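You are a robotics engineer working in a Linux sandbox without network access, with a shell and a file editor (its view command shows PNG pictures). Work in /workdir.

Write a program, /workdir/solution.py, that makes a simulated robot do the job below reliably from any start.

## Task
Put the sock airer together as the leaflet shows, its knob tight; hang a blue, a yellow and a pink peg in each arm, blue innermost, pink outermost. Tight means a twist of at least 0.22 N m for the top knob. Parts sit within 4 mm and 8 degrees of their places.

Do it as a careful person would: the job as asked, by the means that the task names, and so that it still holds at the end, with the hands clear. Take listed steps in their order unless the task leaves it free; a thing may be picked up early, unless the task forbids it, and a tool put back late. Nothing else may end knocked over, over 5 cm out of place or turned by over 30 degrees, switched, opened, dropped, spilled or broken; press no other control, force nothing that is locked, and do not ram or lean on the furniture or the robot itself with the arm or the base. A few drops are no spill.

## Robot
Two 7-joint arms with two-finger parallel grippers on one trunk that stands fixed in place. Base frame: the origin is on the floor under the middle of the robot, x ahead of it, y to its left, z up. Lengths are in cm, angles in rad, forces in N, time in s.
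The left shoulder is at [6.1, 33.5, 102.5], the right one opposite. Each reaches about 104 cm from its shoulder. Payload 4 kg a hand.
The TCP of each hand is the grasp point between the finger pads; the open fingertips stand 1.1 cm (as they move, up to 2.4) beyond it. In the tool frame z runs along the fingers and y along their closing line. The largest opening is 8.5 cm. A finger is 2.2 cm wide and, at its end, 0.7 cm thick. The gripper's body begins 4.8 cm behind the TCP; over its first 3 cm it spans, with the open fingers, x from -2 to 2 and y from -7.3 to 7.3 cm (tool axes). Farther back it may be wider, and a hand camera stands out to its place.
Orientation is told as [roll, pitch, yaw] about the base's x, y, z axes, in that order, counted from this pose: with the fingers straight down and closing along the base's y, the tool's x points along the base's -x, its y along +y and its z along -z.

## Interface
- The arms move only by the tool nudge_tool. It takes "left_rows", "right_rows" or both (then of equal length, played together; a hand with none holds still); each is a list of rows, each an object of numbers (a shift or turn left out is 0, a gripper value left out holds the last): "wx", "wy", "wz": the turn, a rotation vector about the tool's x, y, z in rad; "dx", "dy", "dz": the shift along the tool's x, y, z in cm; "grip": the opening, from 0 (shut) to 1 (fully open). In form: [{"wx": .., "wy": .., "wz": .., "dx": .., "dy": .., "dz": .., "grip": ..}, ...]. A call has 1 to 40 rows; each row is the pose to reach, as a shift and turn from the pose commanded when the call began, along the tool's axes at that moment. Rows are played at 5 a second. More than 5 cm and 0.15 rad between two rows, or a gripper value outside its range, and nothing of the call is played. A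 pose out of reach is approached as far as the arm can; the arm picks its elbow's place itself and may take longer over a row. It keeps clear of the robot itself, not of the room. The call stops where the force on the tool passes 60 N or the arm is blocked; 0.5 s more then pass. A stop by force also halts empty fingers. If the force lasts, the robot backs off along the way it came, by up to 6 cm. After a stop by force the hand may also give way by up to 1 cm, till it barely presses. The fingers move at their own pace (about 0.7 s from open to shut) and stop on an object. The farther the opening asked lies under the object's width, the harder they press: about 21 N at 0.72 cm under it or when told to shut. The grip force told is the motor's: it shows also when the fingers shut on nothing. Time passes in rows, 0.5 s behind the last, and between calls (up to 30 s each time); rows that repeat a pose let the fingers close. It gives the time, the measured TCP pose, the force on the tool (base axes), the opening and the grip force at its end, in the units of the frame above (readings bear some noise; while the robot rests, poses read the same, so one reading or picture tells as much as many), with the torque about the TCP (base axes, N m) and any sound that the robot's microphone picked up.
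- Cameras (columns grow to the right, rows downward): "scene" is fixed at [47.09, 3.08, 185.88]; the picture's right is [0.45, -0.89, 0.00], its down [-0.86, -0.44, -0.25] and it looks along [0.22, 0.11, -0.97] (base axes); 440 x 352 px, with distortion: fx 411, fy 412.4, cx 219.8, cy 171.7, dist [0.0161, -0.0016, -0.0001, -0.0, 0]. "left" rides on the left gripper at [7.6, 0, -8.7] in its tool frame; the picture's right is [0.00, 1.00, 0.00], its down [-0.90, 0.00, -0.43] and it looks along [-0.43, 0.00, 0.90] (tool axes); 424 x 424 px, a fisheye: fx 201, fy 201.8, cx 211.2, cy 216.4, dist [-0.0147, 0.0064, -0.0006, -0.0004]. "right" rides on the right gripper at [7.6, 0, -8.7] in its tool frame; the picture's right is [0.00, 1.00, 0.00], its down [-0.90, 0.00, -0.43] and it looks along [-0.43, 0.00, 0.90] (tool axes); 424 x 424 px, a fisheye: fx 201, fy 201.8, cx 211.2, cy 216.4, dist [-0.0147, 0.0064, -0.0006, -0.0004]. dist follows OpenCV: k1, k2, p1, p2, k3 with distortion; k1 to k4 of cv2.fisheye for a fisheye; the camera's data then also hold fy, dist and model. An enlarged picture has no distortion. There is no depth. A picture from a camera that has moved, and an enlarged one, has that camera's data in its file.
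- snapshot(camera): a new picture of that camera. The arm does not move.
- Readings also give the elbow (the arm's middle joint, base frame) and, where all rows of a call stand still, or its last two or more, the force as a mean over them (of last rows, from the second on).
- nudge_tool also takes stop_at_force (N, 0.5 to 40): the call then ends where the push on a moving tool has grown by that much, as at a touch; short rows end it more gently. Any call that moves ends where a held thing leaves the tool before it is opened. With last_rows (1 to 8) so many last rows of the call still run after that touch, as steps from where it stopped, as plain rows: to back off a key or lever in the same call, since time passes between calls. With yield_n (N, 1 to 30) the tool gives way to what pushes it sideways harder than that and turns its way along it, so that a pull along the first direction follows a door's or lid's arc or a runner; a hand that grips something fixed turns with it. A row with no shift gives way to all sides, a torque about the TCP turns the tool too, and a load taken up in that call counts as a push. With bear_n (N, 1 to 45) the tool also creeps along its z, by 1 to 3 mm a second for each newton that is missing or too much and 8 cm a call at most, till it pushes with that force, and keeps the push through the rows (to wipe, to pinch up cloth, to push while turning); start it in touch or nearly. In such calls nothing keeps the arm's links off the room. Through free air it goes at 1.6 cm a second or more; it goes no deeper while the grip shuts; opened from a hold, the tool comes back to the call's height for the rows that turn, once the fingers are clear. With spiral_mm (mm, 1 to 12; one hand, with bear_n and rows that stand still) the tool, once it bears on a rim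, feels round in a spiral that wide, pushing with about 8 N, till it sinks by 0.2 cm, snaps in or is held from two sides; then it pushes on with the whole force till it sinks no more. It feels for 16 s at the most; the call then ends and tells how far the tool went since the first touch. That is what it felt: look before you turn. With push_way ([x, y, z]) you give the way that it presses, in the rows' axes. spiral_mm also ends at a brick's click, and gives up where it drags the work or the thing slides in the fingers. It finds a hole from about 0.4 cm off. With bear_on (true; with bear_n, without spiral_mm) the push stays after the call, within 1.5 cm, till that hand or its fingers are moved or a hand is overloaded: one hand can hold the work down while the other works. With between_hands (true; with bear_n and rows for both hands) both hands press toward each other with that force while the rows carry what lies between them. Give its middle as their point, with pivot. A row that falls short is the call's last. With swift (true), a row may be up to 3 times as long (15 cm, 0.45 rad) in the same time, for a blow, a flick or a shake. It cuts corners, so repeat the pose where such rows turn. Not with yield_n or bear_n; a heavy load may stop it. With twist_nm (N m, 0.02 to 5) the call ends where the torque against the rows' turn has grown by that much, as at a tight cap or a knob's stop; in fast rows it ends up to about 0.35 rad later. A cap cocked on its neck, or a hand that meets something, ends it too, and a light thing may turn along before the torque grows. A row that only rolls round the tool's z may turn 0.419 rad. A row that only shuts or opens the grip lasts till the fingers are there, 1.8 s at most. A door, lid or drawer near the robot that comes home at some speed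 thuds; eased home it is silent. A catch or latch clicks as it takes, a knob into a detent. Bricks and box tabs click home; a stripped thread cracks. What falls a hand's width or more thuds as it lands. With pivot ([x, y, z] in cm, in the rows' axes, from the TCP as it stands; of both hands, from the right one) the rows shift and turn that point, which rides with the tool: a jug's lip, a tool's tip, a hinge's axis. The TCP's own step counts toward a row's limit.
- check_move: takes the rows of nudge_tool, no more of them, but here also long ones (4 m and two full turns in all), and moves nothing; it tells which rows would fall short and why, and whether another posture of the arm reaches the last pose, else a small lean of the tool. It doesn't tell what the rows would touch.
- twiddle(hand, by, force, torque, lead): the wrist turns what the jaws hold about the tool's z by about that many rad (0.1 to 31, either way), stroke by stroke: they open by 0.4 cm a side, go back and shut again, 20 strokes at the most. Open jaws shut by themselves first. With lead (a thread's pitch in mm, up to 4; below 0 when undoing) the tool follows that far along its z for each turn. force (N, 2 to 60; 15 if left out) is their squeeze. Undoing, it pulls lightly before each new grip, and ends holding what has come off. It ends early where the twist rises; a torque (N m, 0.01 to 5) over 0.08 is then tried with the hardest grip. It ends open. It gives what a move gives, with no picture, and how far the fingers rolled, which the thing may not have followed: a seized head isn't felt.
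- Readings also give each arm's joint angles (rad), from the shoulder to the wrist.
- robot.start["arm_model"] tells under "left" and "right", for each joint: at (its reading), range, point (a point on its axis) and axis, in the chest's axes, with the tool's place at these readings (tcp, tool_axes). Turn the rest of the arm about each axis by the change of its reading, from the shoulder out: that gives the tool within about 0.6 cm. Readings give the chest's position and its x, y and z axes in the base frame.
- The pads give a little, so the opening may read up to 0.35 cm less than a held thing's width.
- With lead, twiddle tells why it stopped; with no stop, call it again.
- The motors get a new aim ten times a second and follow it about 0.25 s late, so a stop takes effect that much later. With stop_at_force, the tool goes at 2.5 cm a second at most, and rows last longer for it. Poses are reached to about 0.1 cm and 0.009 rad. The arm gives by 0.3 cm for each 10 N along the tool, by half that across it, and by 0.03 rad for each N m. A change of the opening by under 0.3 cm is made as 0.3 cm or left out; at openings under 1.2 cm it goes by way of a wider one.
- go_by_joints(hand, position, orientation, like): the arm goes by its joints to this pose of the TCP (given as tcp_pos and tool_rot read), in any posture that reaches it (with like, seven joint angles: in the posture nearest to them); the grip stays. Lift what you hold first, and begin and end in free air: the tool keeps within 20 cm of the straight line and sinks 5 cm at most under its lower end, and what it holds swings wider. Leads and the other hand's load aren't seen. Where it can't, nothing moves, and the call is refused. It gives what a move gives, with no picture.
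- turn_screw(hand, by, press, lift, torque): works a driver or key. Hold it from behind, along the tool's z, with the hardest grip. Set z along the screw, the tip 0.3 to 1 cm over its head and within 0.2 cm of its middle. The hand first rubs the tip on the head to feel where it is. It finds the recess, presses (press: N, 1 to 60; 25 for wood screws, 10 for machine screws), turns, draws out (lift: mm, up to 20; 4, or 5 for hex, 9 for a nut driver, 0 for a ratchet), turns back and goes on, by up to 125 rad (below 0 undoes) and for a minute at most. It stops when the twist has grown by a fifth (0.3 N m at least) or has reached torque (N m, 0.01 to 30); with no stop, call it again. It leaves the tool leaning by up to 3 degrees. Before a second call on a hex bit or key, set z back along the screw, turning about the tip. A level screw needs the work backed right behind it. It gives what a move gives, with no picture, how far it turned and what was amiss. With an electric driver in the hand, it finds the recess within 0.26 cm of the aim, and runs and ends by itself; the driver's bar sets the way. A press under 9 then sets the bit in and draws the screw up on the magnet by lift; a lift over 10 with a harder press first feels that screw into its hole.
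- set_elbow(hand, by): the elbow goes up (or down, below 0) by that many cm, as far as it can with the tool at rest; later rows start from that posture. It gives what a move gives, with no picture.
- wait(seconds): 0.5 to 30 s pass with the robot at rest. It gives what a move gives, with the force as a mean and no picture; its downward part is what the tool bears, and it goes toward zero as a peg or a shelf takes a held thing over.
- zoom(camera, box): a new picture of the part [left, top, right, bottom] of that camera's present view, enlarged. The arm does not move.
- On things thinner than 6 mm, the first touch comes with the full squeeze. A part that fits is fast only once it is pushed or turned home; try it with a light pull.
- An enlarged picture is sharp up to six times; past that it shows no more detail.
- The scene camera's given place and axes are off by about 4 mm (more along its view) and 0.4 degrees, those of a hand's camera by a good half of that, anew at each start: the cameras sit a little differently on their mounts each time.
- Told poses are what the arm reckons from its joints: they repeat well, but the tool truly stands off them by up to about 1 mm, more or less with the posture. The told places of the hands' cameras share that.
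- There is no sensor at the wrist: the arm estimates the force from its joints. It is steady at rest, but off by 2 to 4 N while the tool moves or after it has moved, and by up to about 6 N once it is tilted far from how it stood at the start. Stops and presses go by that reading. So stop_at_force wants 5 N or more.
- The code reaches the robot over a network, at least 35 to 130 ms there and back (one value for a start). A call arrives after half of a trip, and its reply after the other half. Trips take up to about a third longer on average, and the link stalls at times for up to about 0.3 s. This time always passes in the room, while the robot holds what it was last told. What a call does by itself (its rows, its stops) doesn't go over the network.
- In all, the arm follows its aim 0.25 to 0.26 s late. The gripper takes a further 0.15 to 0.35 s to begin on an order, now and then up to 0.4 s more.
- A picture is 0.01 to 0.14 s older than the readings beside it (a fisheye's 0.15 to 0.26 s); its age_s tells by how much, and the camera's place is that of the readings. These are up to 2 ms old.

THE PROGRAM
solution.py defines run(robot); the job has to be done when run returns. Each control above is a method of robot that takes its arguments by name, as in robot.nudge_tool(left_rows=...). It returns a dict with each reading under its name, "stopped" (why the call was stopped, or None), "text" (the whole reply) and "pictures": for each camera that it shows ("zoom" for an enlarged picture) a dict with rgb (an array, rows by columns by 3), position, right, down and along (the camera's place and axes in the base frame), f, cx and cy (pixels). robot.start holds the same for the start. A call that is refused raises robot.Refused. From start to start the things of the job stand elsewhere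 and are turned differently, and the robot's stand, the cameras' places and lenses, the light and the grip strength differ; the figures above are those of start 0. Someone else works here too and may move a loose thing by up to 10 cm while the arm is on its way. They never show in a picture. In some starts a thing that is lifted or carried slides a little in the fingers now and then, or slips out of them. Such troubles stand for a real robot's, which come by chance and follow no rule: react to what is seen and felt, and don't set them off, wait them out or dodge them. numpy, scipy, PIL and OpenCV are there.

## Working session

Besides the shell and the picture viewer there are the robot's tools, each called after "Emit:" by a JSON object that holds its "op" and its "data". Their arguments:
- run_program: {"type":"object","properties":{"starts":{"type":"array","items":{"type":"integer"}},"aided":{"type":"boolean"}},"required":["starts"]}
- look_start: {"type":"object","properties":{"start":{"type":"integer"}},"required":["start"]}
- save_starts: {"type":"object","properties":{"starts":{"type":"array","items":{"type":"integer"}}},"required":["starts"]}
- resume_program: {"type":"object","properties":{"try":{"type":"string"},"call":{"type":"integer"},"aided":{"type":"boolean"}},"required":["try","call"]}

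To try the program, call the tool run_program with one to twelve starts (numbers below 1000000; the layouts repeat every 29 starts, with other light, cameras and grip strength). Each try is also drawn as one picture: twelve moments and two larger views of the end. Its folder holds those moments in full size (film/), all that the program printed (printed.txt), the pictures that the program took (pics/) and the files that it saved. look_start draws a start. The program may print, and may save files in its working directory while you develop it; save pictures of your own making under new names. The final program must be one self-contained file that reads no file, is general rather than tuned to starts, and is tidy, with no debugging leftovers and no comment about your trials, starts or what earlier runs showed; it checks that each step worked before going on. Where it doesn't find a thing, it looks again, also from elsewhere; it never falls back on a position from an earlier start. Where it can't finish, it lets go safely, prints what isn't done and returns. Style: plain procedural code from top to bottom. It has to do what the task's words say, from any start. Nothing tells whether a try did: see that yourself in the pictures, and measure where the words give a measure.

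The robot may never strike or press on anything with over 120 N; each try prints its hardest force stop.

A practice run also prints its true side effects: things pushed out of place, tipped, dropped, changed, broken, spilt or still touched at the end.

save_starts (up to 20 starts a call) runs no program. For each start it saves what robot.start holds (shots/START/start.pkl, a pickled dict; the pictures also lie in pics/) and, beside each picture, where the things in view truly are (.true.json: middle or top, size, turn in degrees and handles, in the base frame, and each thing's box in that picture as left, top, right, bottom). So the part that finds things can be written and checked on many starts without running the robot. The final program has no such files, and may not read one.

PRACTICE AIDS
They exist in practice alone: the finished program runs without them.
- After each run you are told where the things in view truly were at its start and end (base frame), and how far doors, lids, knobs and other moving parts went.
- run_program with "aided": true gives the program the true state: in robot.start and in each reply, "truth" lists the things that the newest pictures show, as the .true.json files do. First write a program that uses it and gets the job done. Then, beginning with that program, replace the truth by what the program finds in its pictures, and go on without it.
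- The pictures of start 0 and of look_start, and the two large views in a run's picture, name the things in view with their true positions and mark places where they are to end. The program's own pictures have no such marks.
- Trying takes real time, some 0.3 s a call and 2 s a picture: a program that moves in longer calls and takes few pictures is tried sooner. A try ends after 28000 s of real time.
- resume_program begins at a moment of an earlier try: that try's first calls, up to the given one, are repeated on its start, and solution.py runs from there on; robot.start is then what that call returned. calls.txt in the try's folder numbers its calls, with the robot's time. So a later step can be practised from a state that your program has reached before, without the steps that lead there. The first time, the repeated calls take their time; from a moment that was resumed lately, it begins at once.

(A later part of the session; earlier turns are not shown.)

```bash
cd /workdir && ls src dev && wc -l src/*.py && cat src/00_head.py src/10_models.py src/12_parts.py
```

```text
dev:
c1.py
c2.py
cal.py
cal2.py
col.py
dimlib.py
dims.py
dims2.py
dims3.py
kin_test.py
lib.py
meas.py
mont.py
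pl.py
sv.py
tab.py
x1.py
x2.py
x3.py
x4.py
x5.py
x6.py
x7.py
x8.py
x9.py
x_base.py
zshow.py

src:
00_head.py
10_models.py
12_parts.py
20_fit.py
30_robot.py
40_survey.py
50_plan.py
  157 src/00_head.py
   48 src/10_models.py
  114 src/12_parts.py
  171 src/20_fit.py
  248 src/30_robot.py
  253 src/40_survey.py
  263 src/50_plan.py
 1254 total
"""Builds the sock airer: post, hub, four arms, knob, then the blue, yellow and pink pegs.

Parts are found by colour in the scene camera and measured by fitting their edges in the
hand cameras. Lengths are in cm; a pose is a 4 x 4 matrix in the base frame.
"""
import collections
import itertools

import cv2
import numpy as np
from scipy.spatial.transform import Rotation

HANDS = ("left", "right")
OTHER = {"left": "right", "right": "left"}
X, Y, Z = np.eye(3)
DOWN = np.diag([-1.0, 1.0, -1.0])
DEG = np.pi / 180
NO_BOXES = np.zeros((0, 15))

SIDE = {"left": 1, "right": -1}
SHOULDER = {hand: np.array([6.1, 33.5 * SIDE[hand], 102.5]) for hand in HANDS}
UPPER_ARM, FOREARM, WRIST_TO_TOOL = 42.1, 31.4, 30.95
STRETCH = 71.3
FULL_OPENING = 8.5
TABLE = 72.0
BOARD = TABLE + 0.9

# What is known of the robot and of the things on the table.
state = {}
Match = collections.namedtuple("Match", "evidence share pose")


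class Setback(Exception):
    """A step did not work; the caller looks again and tries anew."""


# ---------------------------------------------------------------- geometry

def unit(v):
    v = np.asarray(v, float)
    return v / (np.linalg.norm(v, axis=-1, keepdims=True) + 1e-12)


def length(v):
    return np.linalg.norm(v, axis=-1)


def turn(vector):
    return cv2.Rodrigues(np.asarray(vector, float))[0]


def turn_vector(rotation):
    return Rotation.from_matrix(rotation).as_rotvec()


def turn_onto(a, b):
    """The shortest turn, as a vector, that takes direction a to direction b."""
    axis = np.cross(a, b)
    return unit(axis) * np.arctan2(length(axis), a @ b)


def pose(position=(0, 0, 0), rotation=np.eye(3)):
    result = np.eye(4)
    result[:3, :3] = rotation
    result[:3, 3] = position
    return result


def spin(angle):
    return pose(rotation=turn(Z * angle))


def inverse(poses):
    return np.linalg.inv(poses)


def shifted(poses, offset):
    result = np.array(poses)
    result[..., :3, 3] += offset
    return result


def apply(frame, points):
    return np.asarray(points, float) @ frame[:3, :3].T + frame[:3, 3]


def blend(a, b, share):
    rotation = a[:3, :3] @ turn(share * turn_vector(a[:3, :3].T @ b[:3, :3]))
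    return pose(a[:3, 3] + share * (b[:3, 3] - a[:3, 3]), rotation)


def apart(a, b):
    """Distance and angle between two poses."""
    cosine = (np.trace(a[:3, :3].T @ b[:3, :3]) - 1) / 2
    return length(a[:3, 3] - b[:3, 3]), np.arccos(np.clip(cosine, -1, 1))


def boxes(*spans):
    """Boxes from (x0, x1, y0, y1, z0, z1); each is a row of middle, half sizes and axes."""
    spans = np.array(spans, float).reshape(-1, 3, 2)
    half = np.abs(spans[..., 1] - spans[..., 0]) / 2
    return np.c_[spans.mean(2), half, np.tile(np.eye(3).ravel(), (len(spans), 1))]


def placed(frames, solids):
    """The boxes moved into a frame, or into each of several."""
    frames = np.reshape(frames, (-1, 4, 4))
    turns = frames[:, :3, :3].transpose(0, 2, 1)
    middles = solids[:, :3] @ turns + frames[:, None, :3, 3]
    axes = solids[:, 6:].reshape(-1, 3) @ turns
    return np.c_[middles.reshape(-1, 3), np.tile(solids[:, 3:6], (len(frames), 1)), axes.reshape(-1, 9)]


def grown(solids, margin):
    return np.c_[solids[:, :3], solids[:, 3:6] + margin, solids[:, 6:]]


def corners(solids):
    signs = np.array(list(itertools.product((-1, 1), repeat=3)))
    return solids[:, None, :3] + (signs * solids[:, None, 3:6]) @ solids[:, 6:].reshape(-1, 3, 3)


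def gaps(first, second, enough):
    """For each of the first boxes, its least gap to the second ones; below 0 where they overlap."""
    if len(first) > 2000:
        return np.concatenate([gaps(some, second, enough) for some in np.array_split(first, len(first) // 1000)])
    offsets = first[None, :, :3] - second[:, None, :3]
    local = offsets @ second[:, 6:].reshape(-1, 3, 3).transpose(0, 2, 1)
    rough = length(np.maximum(np.abs(local) - second[:, None, 3:6], 0)) - length(first[:, 3:6])
    j, i = np.nonzero(rough < enough)
    a, b = first[i, 6:].reshape(-1, 3, 3), second[j, 6:].reshape(-1, 3, 3)
    axes = np.concatenate([a, b, unit(np.cross(a[:, :, None], b[:, None]).reshape(-1, 9, 3))], 1)
    spaces = np.abs(axes @ offsets[j, i, :, None])
    spaces -= np.abs(axes @ a.transpose(0, 2, 1)) @ first[i, 3:6, None]
    spaces -= np.abs(axes @ b.transpose(0, 2, 1)) @ second[j, 3:6, None]
    result = np.full(len(first), float(enough))
    np.minimum.at(result, i, np.where(length(axes) > 0.5, spaces[..., 0], -np.inf).max(1))
    return result


def clearance(first, second, enough=4.0):
    return gaps(first, second, enough).min(initial=enough)


def hidden(points, eye, solids):
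    """Which of the points have a box between them and the eye."""
    if not len(solids) or not len(points):
        return np.zeros(len(points), bool)
    axes = solids[:, 6:].reshape(-1, 3, 3).transpose(0, 2, 1)
    start = (points[None] - solids[:, None, :3]) @ axes
    way = (eye - points)[None] @ axes + 1e-9
    reach = solids[:, None, 3:6] / np.abs(way)
    enter = (-start / way - reach).max(2)
    leave = (-start / way + reach).min(2)
    return ((enter < leave) & (leave > 0) & (enter < 1)).any(0)


# ---------------------------------------------------------------- shapes of the parts

def rectangle(half_x, half_y, z, x=0.0, y=0.0):
    return np.array([(1, -1, 0), (1, 1, 0), (-1, 1, 0), (-1, -1, 0)]) * (half_x, half_y, 0) + (x, y, z)


def circle(radius, z, count=24, lobes=0.0):
    angles = (np.arange(count) + 0.5) * 2 * np.pi / count
    radii = radius + lobes * np.cos(6 * angles)
    return np.c_[radii * np.cos(angles), radii * np.sin(angles), np.full(count, z)]


def edge(start, end, face_a, face_b, rounding):
    """Samples of one edge; each is a row of point, stretch of edge, both faces' normals and rounding."""
    size = length(end - start)
    count = max(int(round(4.5 * size ** 0.65)), 1) if size > 0.6 else 1
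    points = start + (end - start) * ((np.arange(count) + 0.8) / (count + 0.6))[:, None]
    return np.c_[points, np.tile(np.r_[(end - start) / count, face_a, face_b, rounding], (count, 1))]


def loft(rings, rounding=0.0, ribs=True, skip=()):
    """The edges of a body that joins the rings, lowest first, less the rings in skip."""
    rings = np.array(rings)
    nexts = np.roll(rings, -1, 1)
    walls = unit(np.cross(nexts[:-1] - rings[:-1], rings[1:] - rings[:-1]))
    faces = np.concatenate([[walls[0] * 0 - Z], walls, [walls[0] * 0 + Z]])
    edges = []
    for level, corner in np.ndindex(rings.shape[:2]):
        here = rings[level, corner]
        if level not in skip:
            edges.append(edge(here, nexts[level, corner], *faces[level:level + 2, corner], rounding))
        if ribs and level < len(walls):
            sides = walls[level, corner - 1], walls[level, corner]
            edges.append(edge(here, rings[level + 1, corner], *sides, rounding))
    return np.concatenate(edges)


def rim(ring, face):
    """The edges of a hole's mouth."""
    return np.concatenate([edge(a, b, face, unit(np.cross(Z, b - a)), 0.0)
                           for a, b in zip(ring, np.roll(ring, -1, 0))])


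def block(half_x, half_y, low, high, rounding=0.0, x=0.0, y=0.0, skip=()):
    rings = [rectangle(half_x - rounding, half_y - rounding, z, x, y) for z in (low + rounding, high - rounding)]
    return loft(rings, rounding, skip=skip)


def shape(edges, solids, inset=0.05):
    """A part's edges, the boxes that it fills, and slightly smaller ones that block the view."""
    edges = np.concatenate(edges)
    middle = (edges[:, :3].min(0) + edges[:, :3].max(0)) / 2
    return {"edges": edges, "solids": solids, "core": grown(solids, -inset), "middle": middle,
            "radius": length(edges[:, :3] - middle).max()}


def foot_shape():
    disc = loft([circle(7.0, 0.5, 60), circle(7.0, 1.3, 60)], 0.5, ribs=False)
    edges = [disc, block(1.59, 1.59, 2.2, 5.2, skip=(0,)), rim(rectangle(0.83, 0.83, 5.2), Z)]
    plates = [placed(spin(angle), boxes((-7, 7, -2.9, 2.9, 0, 1.8))) for angle in np.arange(4) * np.pi / 4]
    result = shape(edges, np.concatenate([boxes((-1.6, 1.6, -1.6, 1.6, 0, 5.2))] + plates))
    return {**result, "core": result["core"][:1]}


def post_shape():
    body = loft([rectangle(0.62, 0.62, 0), rectangle(0.8, 0.8, 0.3), rectangle(0.8, 0.8, 13.5)])
    spigot = loft([rectangle(0.5, 0.5, 13.5), rectangle(0.5, 0.5, 15.3), rectangle(0.39, 0.39, 15.7)], skip=(0,))
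    stud = loft([rectangle(0.001, 0.001, 15.8), rectangle(0.001, 0.001, 17.7)], 0.38, skip=(0, 1))
    crown = loft([circle(0.38, 17.8, 12), circle(0.3, 17.9, 12)], ribs=False, skip=(0,))
    solids = boxes((-0.8, 0.8, -0.8, 0.8, 0.2, 13.5), (-0.5, 0.5, -0.5, 0.5, 13, 15.3),
                   (-0.32, 0.32, -0.32, 0.32, 15, 17.9))
    return shape([body, spigot, stud, crown], solids)


def hub_shape():
    holes = [(0.51, 0, 0), (0.53, 1.9, 0), (0.53, -1.9, 0), (0.53, 0, 1.9), (0.53, 0, -1.9)]
    rims = [rim(rectangle(half, half, 1.1 * side, x, y), side * Z) for half, x, y in holes for side in (1, -1)]
    return shape([block(2.8, 2.8, -1.1, 1.1)] + rims, boxes((-2.8, 2.8, -2.8, 2.8, -1.1, 1.1)))


def arm_shape():
    rims = [rim(rectangle(0.75, 0.5, 0.4 * side, x), side * Z) for x in SLOTS.values() for side in (1, -1)]
    rings = [rectangle(half, half, z, TENON) for half, z in ((0.4, -2.4), (0.51, -2.15), (0.51, -0.4))]
    solids = boxes((-6.8, 6.8, -1.1, 1.1, -0.4, 0.4), (TENON - 0.5, TENON + 0.5, -0.5, 0.5, -2.3, 0))
    return shape([block(6.8, 1.1, -0.4, 0.4), loft(rings, skip=(2,))] + rims, solids)


def knob_shape():
    base = loft([circle(2.0, z, 48, 0.09) for z in (0, 1)], ribs=False, skip=(1,))
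    top = loft([circle(1.9, z, 48, 0.09) for z in (0, 1.5)], 0.1, ribs=False, skip=(0,))
    flanks = loft([circle(1.85, z, 48, 0.09) for z in (0, 1.45)], 0.15, skip=(0, 1))
    plates = [placed(spin(angle), boxes((-1.05, 1.05, -1.9, 1.9, 0, 1.6))) for angle in np.arange(3) * np.pi / 3]
    return shape([base, top, flanks, rim(circle(0.5, 0, 12), -Z)], np.concatenate(plates + [boxes((-1, 1, -1, 1, 0, 2.2))]), 0.2)


def peg_shape():
    shank = loft([rectangle(0.54, 0.45, -6), rectangle(0.7, 0.45, -5.05), rectangle(0.7, 0.45, -1.4)], skip=(1, 2))
    solids = boxes((-1, 1, -0.7, 0.7, -1.4, 0), (-0.65, 0.65, -0.45, 0.45, -6, 0))
    return shape([block(1, 0.7, -1.4, 0, 0.22), shank], solids, 0.12)


def blocks_shape(*spans):
    edges = [block((x1 - x0) / 2, (y1 - y0) / 2, z0, z1, 0, (x0 + x1) / 2, (y0 + y1) / 2)
             for x0, x1, y0, y1, z0, z1 in spans]
    return shape(edges, boxes(*spans))


def fingers_shape():
    """The outline of the open gripper as its camera sees it."""
    lines = np.array([[(-1.1, 4.285, -2.6), (-1.1, 4.285, 0.5)], [(1.1, 4.95, -2.6), (1.1, 4.95, 0.5)],
                      [(1.03, 4.4, 0.85), (1.03, 5.01, 0.85)], [(-0.6, 4.285, 1.1), (0.6, 4.285, 1.1)],
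                      [(0.886, 0.8, -4.8), (0.886, 1.5, -4.8)], [(-1.7, 4.73, -2.55), (-1.7, 3.33, -4.1)]])
    return shape([edge(a, b, X, -X, 0) for a, b in np.r_[lines, lines * (1, -1, 1)]], NO_BOXES)


def joined(pieces):
    """One shape from pairs of a shape and its pose."""
    edges = [np.c_[apply(where, model["edges"][:, :3]),
                   (model["edges"][:, 3:12].reshape(-1, 3, 3) @ where[:3, :3].T).reshape(-1, 9),
                   model["edges"][:, 12]] for model, where in pieces]
    return shape(edges, np.concatenate([placed(where, model["core"]) for model, where in pieces]), 0)


SLOTS = {"blue": -1.8, "yellow": 1.7, "pink": 5.2}
TENON = -6.1
SHAPES = {"foot": foot_shape(), "post": post_shape(), "hub": hub_shape(), "arm": arm_shape(),
          "knob": knob_shape(), "peg": peg_shape(), "fingers": fingers_shape(),
          "stand": blocks_shape((-1.8, 1.8, -1.8, 1.8, 0, 1.7)),
          "board": blocks_shape((-13, 13, -3.7, 29.2, -0.9, 0), (-12.25, 12.25, -1.5, 1.5, 0, 1.95),
                                (-6.85, -5.95, 5.25, 15.15, 0, 2.4), (0.25, 1.15, 5.25, 15.15, 0, 2.4))}
RACK_PLACES = [pose((4.2 * k - 10.5, 0, 6)) for k in range(6)]
STAND_PLACE = pose((5, 22.7, 0))


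def fingertip(opening):
    """How far the fingertips stand beyond the tool's point."""
    return 1.1 + 0.93 * (np.sqrt(5.71 ** 2 - (opening / 2 - 0.49) ** 2) - 4.30)


def hand_solids(opening, closed=None):
    """The gripper as boxes in the tool's frame; with closed, all that it sweeps while it shuts that far."""
    closed = opening if closed is None else closed
    inner, outer, tip = closed / 2, opening / 2, fingertip(closed)
    finger = boxes((-0.8, 0.8, inner, outer + 0.7, tip - 1, tip),
                   (-1.1, 1.1, inner, outer + 0.7, tip - 3.8, tip - 0.3),
                   (-0.75, 0.75, inner, outer + 1.35, tip - 4.8, tip - 0.75),
                   (-1.9, 1.9, inner, outer + 3.05, tip - 7.5, tip - 4.3))
    body = boxes((-2, 2, -6.6, 6.6, -9.5, -4.8), (-3.8, 3.8, -4.3, 4.3, -15, -6.5),
                 (-4.7, 4.7, -4.7, 4.7, -35, -15), (-5.7, -3, -2, 2, -11, -6.3),
                 (6.7, 10.1, -1.4, 1.4, -12, -8.3), (3, 8.5, -4.6, 4.6, -19, -12))
    return np.concatenate([finger, placed(spin(np.pi), finger), body])


def finger_screens(opening):
    """What the gripper hides from its own camera."""
    inner, tip = opening / 2, fingertip(opening)
    finger = boxes((-1.15, 1.15, inner + 0.1, inner + 0.8, tip - 4, tip + 0.05),
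                   (-0.8, 0.8, inner + 0.1, inner + 1.4, tip - 4.8, tip - 0.6),
                   (-1.9, 1.9, inner + 0.1, inner + 3.05, tip - 7.5, tip - 4.6))
    return np.concatenate([finger, placed(spin(np.pi), finger), boxes((-2, 2, -6.6, 6.6, -9.5, -5.35))])
```

```bash
cd /workdir && cat src/20_fit.py src/30_robot.py
```

```text
# ---------------------------------------------------------------- measuring in pictures

def project(view, points):
    local = (points - view["pose"][:3, 3]) @ view["pose"][:3, :3]
    return local[..., :2] / np.maximum(local[..., 2:], 0.1) * view["f"] + view["centre"]


def sample(image, pixels):
    pixels = pixels.astype(np.float32)
    return cv2.remap(image, pixels[..., 0], pixels[..., 1], cv2.INTER_LINEAR, borderMode=cv2.BORDER_REPLICATE)


def in_picture(view, pixels, margin=2):
    return ((pixels > margin) & (pixels < np.array(view["rgb"].shape[1::-1]) - 1 - margin)).all(-1)


def visible_edges(model, where, view):
    """Edge samples that the view shows: points, pixels, outward normals, outline flags, lengths in pixels."""
    eye = apply(inverse(where), view["pose"][:3, 3])
    points, along, face_a, face_b, rounding = np.split(model["edges"], [3, 6, 9, 12], 1)
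    sight = unit(eye - points)
    facing = np.sort(np.c_[(face_a * sight).sum(1), (face_b * sight).sum(1)], 1)
    outline = facing[:, 0] < 0
    outward = unit(np.cross(along, sight))
    outward *= np.where((outward * (face_a + face_b)).sum(1, keepdims=True) < 0, -1, 1)
    points = points + rounding * np.where(outline[:, None], outward, unit(face_a + face_b))
    keep = (facing[:, 1] > 0) & (outline | (rounding[:, 0] < 0.11) & (facing[:, 0] > 0.12))
    keep &= length(np.cross(unit(along), sight)) > 0.1
    pixels = project(view, apply(where, points))
    keep &= in_picture(view, pixels)
    keep[keep] = ~hidden(points[keep], eye, model["core"])
    keep[keep] = ~hidden(apply(where, points[keep]), view["pose"][:3, 3], view["blockers"])
    points, pixels = points[keep], pixels[keep]
    tangent = project(view, apply(where, points + along[keep])) - pixels
    normals = unit(np.c_[-tangent[:, 1], tangent[:, 0]])
    beyond = project(view, apply(where, points + 0.01 * outward[keep])) - pixels
    normals *= np.sign((normals * beyond).sum(1, keepdims=True))
    return points, pixels, normals, outline[keep], length(tangent)


def nearest_edges(image, pixels, normals, reach):
    """For each pixel, how far along its normal the likeliest image edge lies, and its strength."""
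    step = 0.5 if reach < 5 else 1.0
    offsets = np.arange(-reach - 2, reach + 2.1, step)
    line = pixels[:, None] + offsets[:, None] * normals[:, None]
    aside = np.c_[-normals[:, 1], normals[:, 0]][:, None]
    profile = sum(sample(image, line + k * aside) for k in (-2, 0, 2)) / 3
    slope = length(profile[:, 2:] - profile[:, :-2]) / (2 * step)
    left, peak, right = slope[:, :-2], slope[:, 1:-1], slope[:, 2:]
    strength = peak ** 2 / (peak ** 2 + 12) * ((peak >= left) & (peak > right))
    liking = strength * np.sqrt(peak) * np.exp(-(1.5 * offsets[2:-2] / reach) ** 2)
    best = np.arange(len(pixels)), liking.argmax(1)
    between = (right - left)[best] / (2 * np.maximum((2 * peak - left - right)[best], 1e-3))
    return offsets[2:-2][best[1]] + step * np.clip(between, -1, 1), strength[best]


def nudged(where, change):
    return where @ pose(change[:3], turn(change[3:]))


def pixel_scale(view, point):
    return view["f"] / max((point - view["pose"][:3, 3]) @ view["pose"][:3, 2], 1)


def fit(model, where, view, expected, slack, about, reaches):
    """Moves the model onto the edges in the view.

    slack tells how far it may be from the expected pose: three shifts and three turns in the frame about.
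    """
    firmness = np.diag(1 / np.square(slack))
    for reach in reaches:
        points, pixels, normals = visible_edges(model, where, view)[:3]
        if len(points) < 8:
            break
        points = apply(where, points)
        slopes = [project(view, points + 0.001 * axis) - pixels for axis in about[:3, :3].T]
        by_shift = np.stack([(slope * normals).sum(1) for slope in slopes], 1) * 1000
        rows = np.c_[by_shift, np.cross(apply(inverse(about), points), by_shift)]
        offsets, strengths = nearest_edges(view["rgb"], pixels, normals, reach)
        back = inverse(about) @ expected @ inverse(where) @ about
        pull = firmness @ np.r_[back[:3, 3], turn_vector(back[:3, :3])]
        change = np.zeros(6)
        for scale in (0.8, 0.4, 0.25, 0.25):
            weights = strengths / (1 + ((offsets - rows @ change) / (scale * reach)) ** 2) ** 2 * 0.5 / reach
            change = np.linalg.solve((rows.T * weights) @ rows + firmness, (rows.T * weights) @ offsets + pull)
        where = nudged(about, change) @ inverse(about) @ where
    return where


GREY = [(0, 0.7, 0, 0.18), (0, -0.5, 0, 0.15), (1, -0.35, 0, 0.1), (-1, 0.35, 0, 0.1)]
# Each colour is a set of bounds on log(green / red), log(blue / red) and log(green).
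COLOURS = {"mint": [(1, 0, 0, -0.06), (1, -0.6, 0, -0.09)], "blue": [(0, 0.5, 0, -0.14)],
           "pink": [(-1, 0, 0, -0.14), (-1.35, 1, 0, -0.06)], "brown": [(0, -0.7, 0, -0.36)],
           "yellow": [(1.15, -0.5, 0, -0.19), (0, -0.5, 0, -0.25)], "steel": [(0, 0, 0, 1)],
           "white": GREY + [(0, 0, 0.3, -1.27)], "dark": GREY + [(0, 0, -0.3, 1.48)]}


def chroma(rgb):
    red, green, blue = np.moveaxis(np.log(rgb + 4), -1, 0)
    return np.stack([green - red, blue - red, green], -1)


def tinted(view, colour):
    """The view's picture with a fourth layer that tells, from 0 to 1, where it has that colour."""
    bounds = np.array(COLOURS[colour], np.float32)
    if "chroma" not in view:
        view["chroma"] = chroma(view["rgb"])
    margin = np.min([view["chroma"] @ bound[:3] + bound[3] for bound in bounds], 0)
    return np.dstack([view["rgb"], np.clip(margin / 0.08 + 0.5, 0, 1)])


def rated(model, where, view, layers):
    """A pose with the share of the model's edges that the view confirms, and their net length."""
    _, pixels, normals, outline, lengths = visible_edges(model, where, view)
    if len(pixels) < 8:
        return Match(-np.inf, 0.0, where)
    offsets, strengths = nearest_edges(view["rgb"], pixels, normals, 2.5)
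    inside, outside = sample(layers, np.array([pixels - 3 * normals, pixels + 3 * normals]))[..., 3]
    found = strengths * np.exp(-(offsets / 1.5) ** 2)
    found *= 0.2 + 0.8 * np.where(outline, inside, np.maximum(inside, outside))
    # Edges that fall on one another in the picture count once.
    pixels = pixels + offsets[:, None] * normals
    between = pixels[:, None] - pixels
    across = (between * normals).sum(2)
    along = np.abs((between * normals[:, ::-1] * (-1, 1)).sum(2))
    overlap = np.exp(-(across / 3) ** 2) * np.maximum(1 - along / lengths, 0) * (normals @ normals.T) ** 4
    weights = lengths / overlap.sum(1) / pixel_scale(view, apply(where, model["middle"]))
    evidence = weights @ (found - np.where(outline, 0.4, 0.25))
    weights *= np.where(outline, 1, 0.5)
    return Match(evidence, weights @ found / (weights.sum() + 1.5), where)


def slid(model, guess, view, layers, span):
    """The guess, shifted across the view to where colour and contrast suit it best, and a score."""
    _, pixels, normals, outline, _ = visible_edges(model, guess, view)
    if outline.sum() < 8:
        return guess, 0.0
    scale = pixel_scale(view, apply(guess, model["middle"]))
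    grain = np.clip(span / 7, 0.1, 0.35)
    steps = np.arange(-round(span / grain), round(span / grain) + 1) * grain
    shifts = np.stack(np.meshgrid(steps, steps), -1).reshape(-1, 1, 2)
    pixels, normals = (values[outline][::outline.sum() // 70 + 1] for values in (pixels, normals))
    inside, outside = (sample(layers, pixels + scale * (shifts + side * grain * normals)) for side in (-1, 1))
    contrast = np.square(inside - outside)[..., :3].sum(-1)
    scores = (inside[..., 3] * (1 - 0.5 * outside[..., 3]) * contrast / (contrast + 400)).mean(1)
    return shifted(guess, view["pose"][:3, :2] @ shifts[scores.argmax(), 0]), scores.max()


def locate(model, guesses, view, layers, span, slack, about=None):
    """The match near one of the guesses that the view bears out best."""
    def frame(where):
        return pose(apply(where, model["middle"])) if about is None else about

    def settled(start, guess):
        reach = np.clip(0.45 * pixel_scale(view, apply(start, model["middle"])), 6, 12)
        where = fit(model, start, view, guess, slack, frame(start), (reach, 0.7 * reach, 4, 2.5, 2))
        return rated(model, where, view, layers), guess

    rough = sorted(((*slid(model, guess, view, layers, span), guess) for guess in guesses), key=lambda r: -r[1])
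    results = [settled(start, guess) for start, _, guess in rough[:16]]
    chance = np.random.default_rng(0)
    scatter = np.minimum(slack, (0.15, 0.15, 0.3, 0.15, 0.15, 0.05))
    for kept, rounds in ((4, 3), (1, 6)):
        results = sorted(results, key=lambda result: -result[0].evidence)[:kept]
        for k in list(range(len(results))) * rounds:
            match, guess = results[k]
            jolt = nudged(frame(match.pose), chance.normal(size=6) * scatter) @ inverse(frame(match.pose))
            results[k] = max(results[k], settled(jolt @ match.pose, guess), key=lambda result: result[0].evidence)
    return results[0][0]


# ---------------------------------------------------------------- the robot

def call(name, **arguments):
    reply = getattr(state["robot"], name)(**arguments)
    if "left_tcp_pos" in reply:
        state["reading"] = reply
    return reply


def reading(hand, name):
    return np.array(state["reading"][f"{hand}_{name}"], float)


def tool(hand):
    rotation = Rotation.from_euler("xyz", reading(hand, "tool_rot")).as_matrix()
    return pose(reading(hand, "tcp_pos"), rotation @ DOWN)


def posture(hand, poses):
    """With the elbow up: the span from shoulder to wrist, the wrist's bend, its downward part, and its roll."""
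    wrist = wrist_of(hand, poses)
    span = length(wrist)
    across = unit(np.cross(wrist, Z))
    cosine = np.clip((span ** 2 + FOREARM ** 2 - UPPER_ARM ** 2) / (2 * span * FOREARM), -1, 1)[..., None]
    forearm = cosine * unit(wrist) - np.sqrt(1 - cosine ** 2) * np.cross(across, unit(wrist))
    local = np.stack([np.cross(across, forearm), across, forearm], -2) @ poses[..., :3, :3]
    twist = np.arctan2(local[..., 1, 0] - local[..., 0, 1], local[..., 0, 0] + local[..., 1, 1])
    swivel = np.arctan2(-local[..., 1, 2], np.abs(local[..., 0, 2]) + 0.2)
    roll = (twist - swivel + np.pi) % (2 * np.pi) - np.pi
    return span, np.arccos(np.clip(local[..., 2, 2], -1, 1)), -local[..., 0, 2], roll


def strain(hand, poses):
    """How awkward tool poses are for the arm; infinite where they are out of its reach."""
    span, bend, downward, roll = posture(hand, poses)
    cost = (np.maximum(span - 64, 0) / 7) ** 2 + (roll / 2.5) ** 4 + (np.maximum(bend - 1.6, 0) / 0.35) ** 2
    cost = cost + 1.5 * np.clip((0.4 - downward) / 0.4, 0, 1) * np.clip((1.2 - bend) / 0.8, 0, 1)
    return np.where((span < STRETCH) & (span > 31) & (bend < 1.95) & (np.abs(roll) < 2.75), cost, np.inf)


def wrist_of(hand, poses):
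    return poses[..., :3, 3] - WRIST_TO_TOOL * poses[..., :3, 2] - SHOULDER[hand]


def drawn_in(hand, goal):
    """The pose, shifted toward the shoulder as far as the arm's length asks."""
    wrist = wrist_of(hand, goal)
    excess = length(wrist[:2]) - np.sqrt(STRETCH ** 2 - 1 - wrist[2] ** 2)
    return shifted(goal, -max(excess, 0) * unit(wrist * (1, 1, 0)))


def sweep(hand, start, goal, long_way=False):
    """Closely spaced poses that take the wrist round the shoulder; the tool may roll the long way."""
    wrists = [wrist_of(hand, end) for end in (start, goal)]
    headings = [np.arctan2(wrist[1], wrist[0]) for wrist in wrists]
    first, last = (turn(-Z * heading) @ end[:3, :3] for heading, end in zip(headings, (start, goal)))
    swing = turn_onto(first[:, 2], last[:, 2])
    roll = turn_vector((turn(swing) @ first).T @ last)[2]
    if long_way:
        roll -= np.copysign(2 * np.pi, roll)
    turning = np.hypot(length(swing), roll) + abs(headings[1] - headings[0])
    path = []
    for share in np.linspace(0, 1, int(max(apart(start, goal)[0], turning / 0.033)) + 2):
        heading, radius, height = np.array([headings, [length(wrist[:2]) for wrist in wrists],
                                            [start[2, 3], goal[2, 3]]]) @ (1 - share, share)
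        rotation = turn(Z * heading) @ turn(share * swing) @ first @ turn(share * roll * Z)
        position = SHOULDER[hand] + turn(Z * heading) @ X * radius + WRIST_TO_TOOL * rotation[:, 2]
        path.append(drawn_in(hand, pose([*position[:2], height], rotation)))
    return [start] + path[1:-1] + [goal]


def thinned(path):
    """As few of the poses as the limits on a row allow."""
    kept = [path[0]]
    for here, following in zip(path[1:], path[2:]):
        distance, angle = apart(kept[-1], following)
        if distance > 4.1 or angle > 0.135:
            kept.append(here)
    return kept[1:] + [path[-1]]


def steps(start, goal, step):
    distance, angle = apart(start, goal)
    count = int(max(distance / step, angle / 0.1)) + 1
    return [blend(start, goal, (k + 1) / count) for k in range(count)]


def rows_for(hand, path):
    moves = [inverse(state["aim"][hand]) @ goal for goal in path]
    values = [np.r_[turn_vector(move[:3, :3]), move[:3, 3]].tolist() for move in moves]
    return {f"{hand}_rows": [dict(zip(("wx", "wy", "wz", "dx", "dy", "dz"), row)) for row in values]}


def follow(hand, path, **options):
    """Plays the poses; tells whether the tool got to the last one. A lost load is a setback."""
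    while path:
        part = list(itertools.takewhile(lambda goal: apart(state["aim"][hand], goal)[1] < 2.8, path[:40]))
        path = path[len(part):]
        stopped = call("nudge_tool", **rows_for(hand, part), **options)["stopped"]
        distance, angle = apart(part[-1], tool(hand))
        arrived = not stopped and distance < 1.0 and angle < 0.08
        state["aim"][hand] = part[-1] if arrived else tool(hand)
        check_load(hand)
        if not arrived:
            return False
    return True


def check_load(hand):
    load = state["load"][hand]
    if load and reading(hand, "opening") < load["width"] - 0.6:
        state["load"][hand] = None
        raise Setback(f"the {load['part']['name']} left the {hand} hand")


def glide(hand, path):
    """Follows poses through free air and comes to rest."""
    if not follow(hand, path + path[-1:] * 3):
        raise Setback(f"the {hand} hand did not get where it was sent")
    distance, angle = apart(state["aim"][hand], tool(hand))
    share = 1.0 if distance > 0.13 or angle > 0.01 else 0.3
    state["aim"][hand] = blend(state["aim"][hand], tool(hand), share)


def slide(hand, goal, step=2.5):
    glide(hand, steps(state["aim"][hand], goal, step))


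def press(hand, goal, force, step=0.4):
    """Moves straight on until the push has grown by force; tells whether it got to the goal."""
    return follow(hand, steps(state["aim"][hand], goal, step) + [goal], stop_at_force=force)


def grip(hand, opening):
    if abs(reading(hand, "opening") - opening) > 0.25:
        call("nudge_tool", **{f"{hand}_rows": [{"grip": float(np.clip(opening / FULL_OPENING, 0, 1))}]})


def told_pose(picture):
    axes = np.array([picture["right"], picture["down"], picture["along"]]).T
    return pose(picture["position"], Rotation.from_matrix(axes).as_matrix())


def camera_pose(camera):
    told = state["mount"][camera] if camera == "scene" else tool(camera) @ state["mount"][camera]
    return told @ state["correction"][camera]


def zoom_box(camera, rays):
    """The part of the camera's own picture that holds the rays, or None."""
    lens = state["lens"][camera]
    angles = np.arctan2(length(rays[:, :2]), rays[:, 2])
    radii = angles if lens.get("model") == "fisheye" else np.tan(np.minimum(angles, 1.3))
    pixels = lens["f"] * radii[:, None] * unit(rays[:, :2]) + (lens["cx"], lens["cy"])
    low = np.maximum(np.floor(pixels.min(0)) - 1, 0)
    high = np.minimum(np.ceil(pixels.max(0)) + 2, lens["rgb"].shape[1::-1])
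    return [int(v) for v in (*low, *high)] if (high - low).min() >= 12 else None


def enlargement(camera, to_rays, columns, rows):
    """Those columns and rows of a view, from one enlarged picture; not a number where it shows nothing."""
    size = columns[1] - columns[0], rows[1] - rows[0]
    box = zoom_box(camera, np.array([(u, v, 1) for u in np.linspace(*columns, 3)
                                     for v in np.linspace(*rows, 3)]) @ to_rays.T)
    if not box:
        return np.full((size[1], size[0], 3), np.nan)
    picture = call("zoom", camera=camera, box=box)["pictures"]["zoom"]
    lens = np.c_[picture["f"] * X, picture["f"] * Y, [picture["cx"], picture["cy"], 1]]
    warp = lens @ to_rays @ np.c_[X, Y, [columns[0], rows[0], 1]]
    return cv2.warpPerspective(picture["rgb"].astype(np.float32), warp, size, borderValue=(np.nan,) * 3,
                               flags=cv2.INTER_LINEAR | cv2.WARP_INVERSE_MAP)


def look(camera, centre, radius, scale=None):
    """A view round a point, put together from enlargements; where it can, it faces straight down.

    scale is its size in pixels to the cm; left out, one enlargement fills it.
    """
    size = 400 if scale is None else int(2 * radius * scale)
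    eye = camera_pose(camera)
    sight = centre - eye[:3, 3]
    along = -Z if unit(sight)[2] < -0.75 else unit(sight)
    tilt = pose(rotation=turn(turn_onto(Z, along @ eye[:3, :3])))
    f = size / (2 * radius) * (sight @ along)
    view = {"pose": eye @ tilt, "f": f, "centre": np.zeros(2), "camera": camera, "blockers": NO_BOXES}
    view["centre"] = size / 2 - project(view, centre)
    to_rays = tilt[:3, :3] @ inverse(np.c_[f * X, f * Y, [*view["centre"], 1]])
    canvas = np.full((size, size, 3), (150, 125, 95), np.float32)
    cuts = np.linspace(0, size, int(np.ceil(size / 400)) + 1).astype(int)
    tiles = list(itertools.product(zip(cuts, cuts[1:]), repeat=2)) if size > 400 else []
    for count, (columns, rows) in enumerate([((0, size), (0, size))] + tiles):
        fresh = enlargement(camera, to_rays, columns, rows)
        seen = np.isfinite(fresh[..., 0])
        if seen.any():
            patch = canvas[slice(*rows), slice(*columns)]
            exposure = np.median((patch[seen] + 1) / (fresh[seen] + 1), 0) if count else 1
            patch[seen] = fresh[seen] * exposure
    view["rgb"] = cv2.GaussianBlur(canvas, (0, 0), 0.7)
    return view


def wake(robot):
    state.clear()
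    state.update(robot=robot, reading=robot.start, lens={}, mount={}, correction={})
    state.update(aim={hand: tool(hand) for hand in HANDS}, load=dict.fromkeys(HANDS))
    for camera in ("scene",) + HANDS:
        picture = robot.start["pictures"].get(camera) or call("snapshot", camera=camera)["pictures"][camera]
        base = np.eye(4) if camera == "scene" else tool(camera)
        state["lens"][camera] = picture
        state["mount"][camera] = inverse(base) @ told_pose(picture)
        state["correction"][camera] = np.eye(4)


def facing(position, heading, lean=0.0):
    """A tool pose with the camera on the side of heading, and the fingers leaning that way."""
    return pose(position, turn(Z * (heading + np.pi)) @ turn(Y * lean) @ DOWN)


def heading_of(hand, point):
    return np.arctan2(point[1] - SHOULDER[hand][1], point[0] - SHOULDER[hand][0])


def swing_over(hand, goal):
    """Goes to a pose by the joints, into the plain posture with the elbow up."""
    like = [-SIDE[hand] * heading_of(hand, goal[:3, 3] - WRIST_TO_TOOL * goal[:3, 2]), 0.4, 0, 1.6, 0, 1.1,
            float(posture(hand, goal)[3])]
    angles = Rotation.from_matrix(goal[:3, :3] @ DOWN).as_euler("xyz")
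    call("go_by_joints", hand=hand, position=goal[:3, 3].tolist(), orientation=angles.tolist(), like=like)
    call("wait", seconds=0.5)
    state["aim"][hand] = tool(hand)
    check_load(hand)


def table_middle():
    eye = camera_pose("scene")
    return eye[:3, 3] + eye[:3, 2] * (TABLE - eye[2, 3]) / eye[2, 2]


def rest_pose(hand, outward=85 * DEG):
    heading = heading_of(hand, table_middle()) + SIDE[hand] * outward
    return facing(SHOULDER[hand] + turn(Z * heading) @ (29, 0, 4), heading)


def viewpoint(hand, point):
    """A pose from which the hand's camera overlooks the table round a point."""
    return drawn_in(hand, facing([*point[:2], 98], heading_of(hand, point), 28 * DEG))
```

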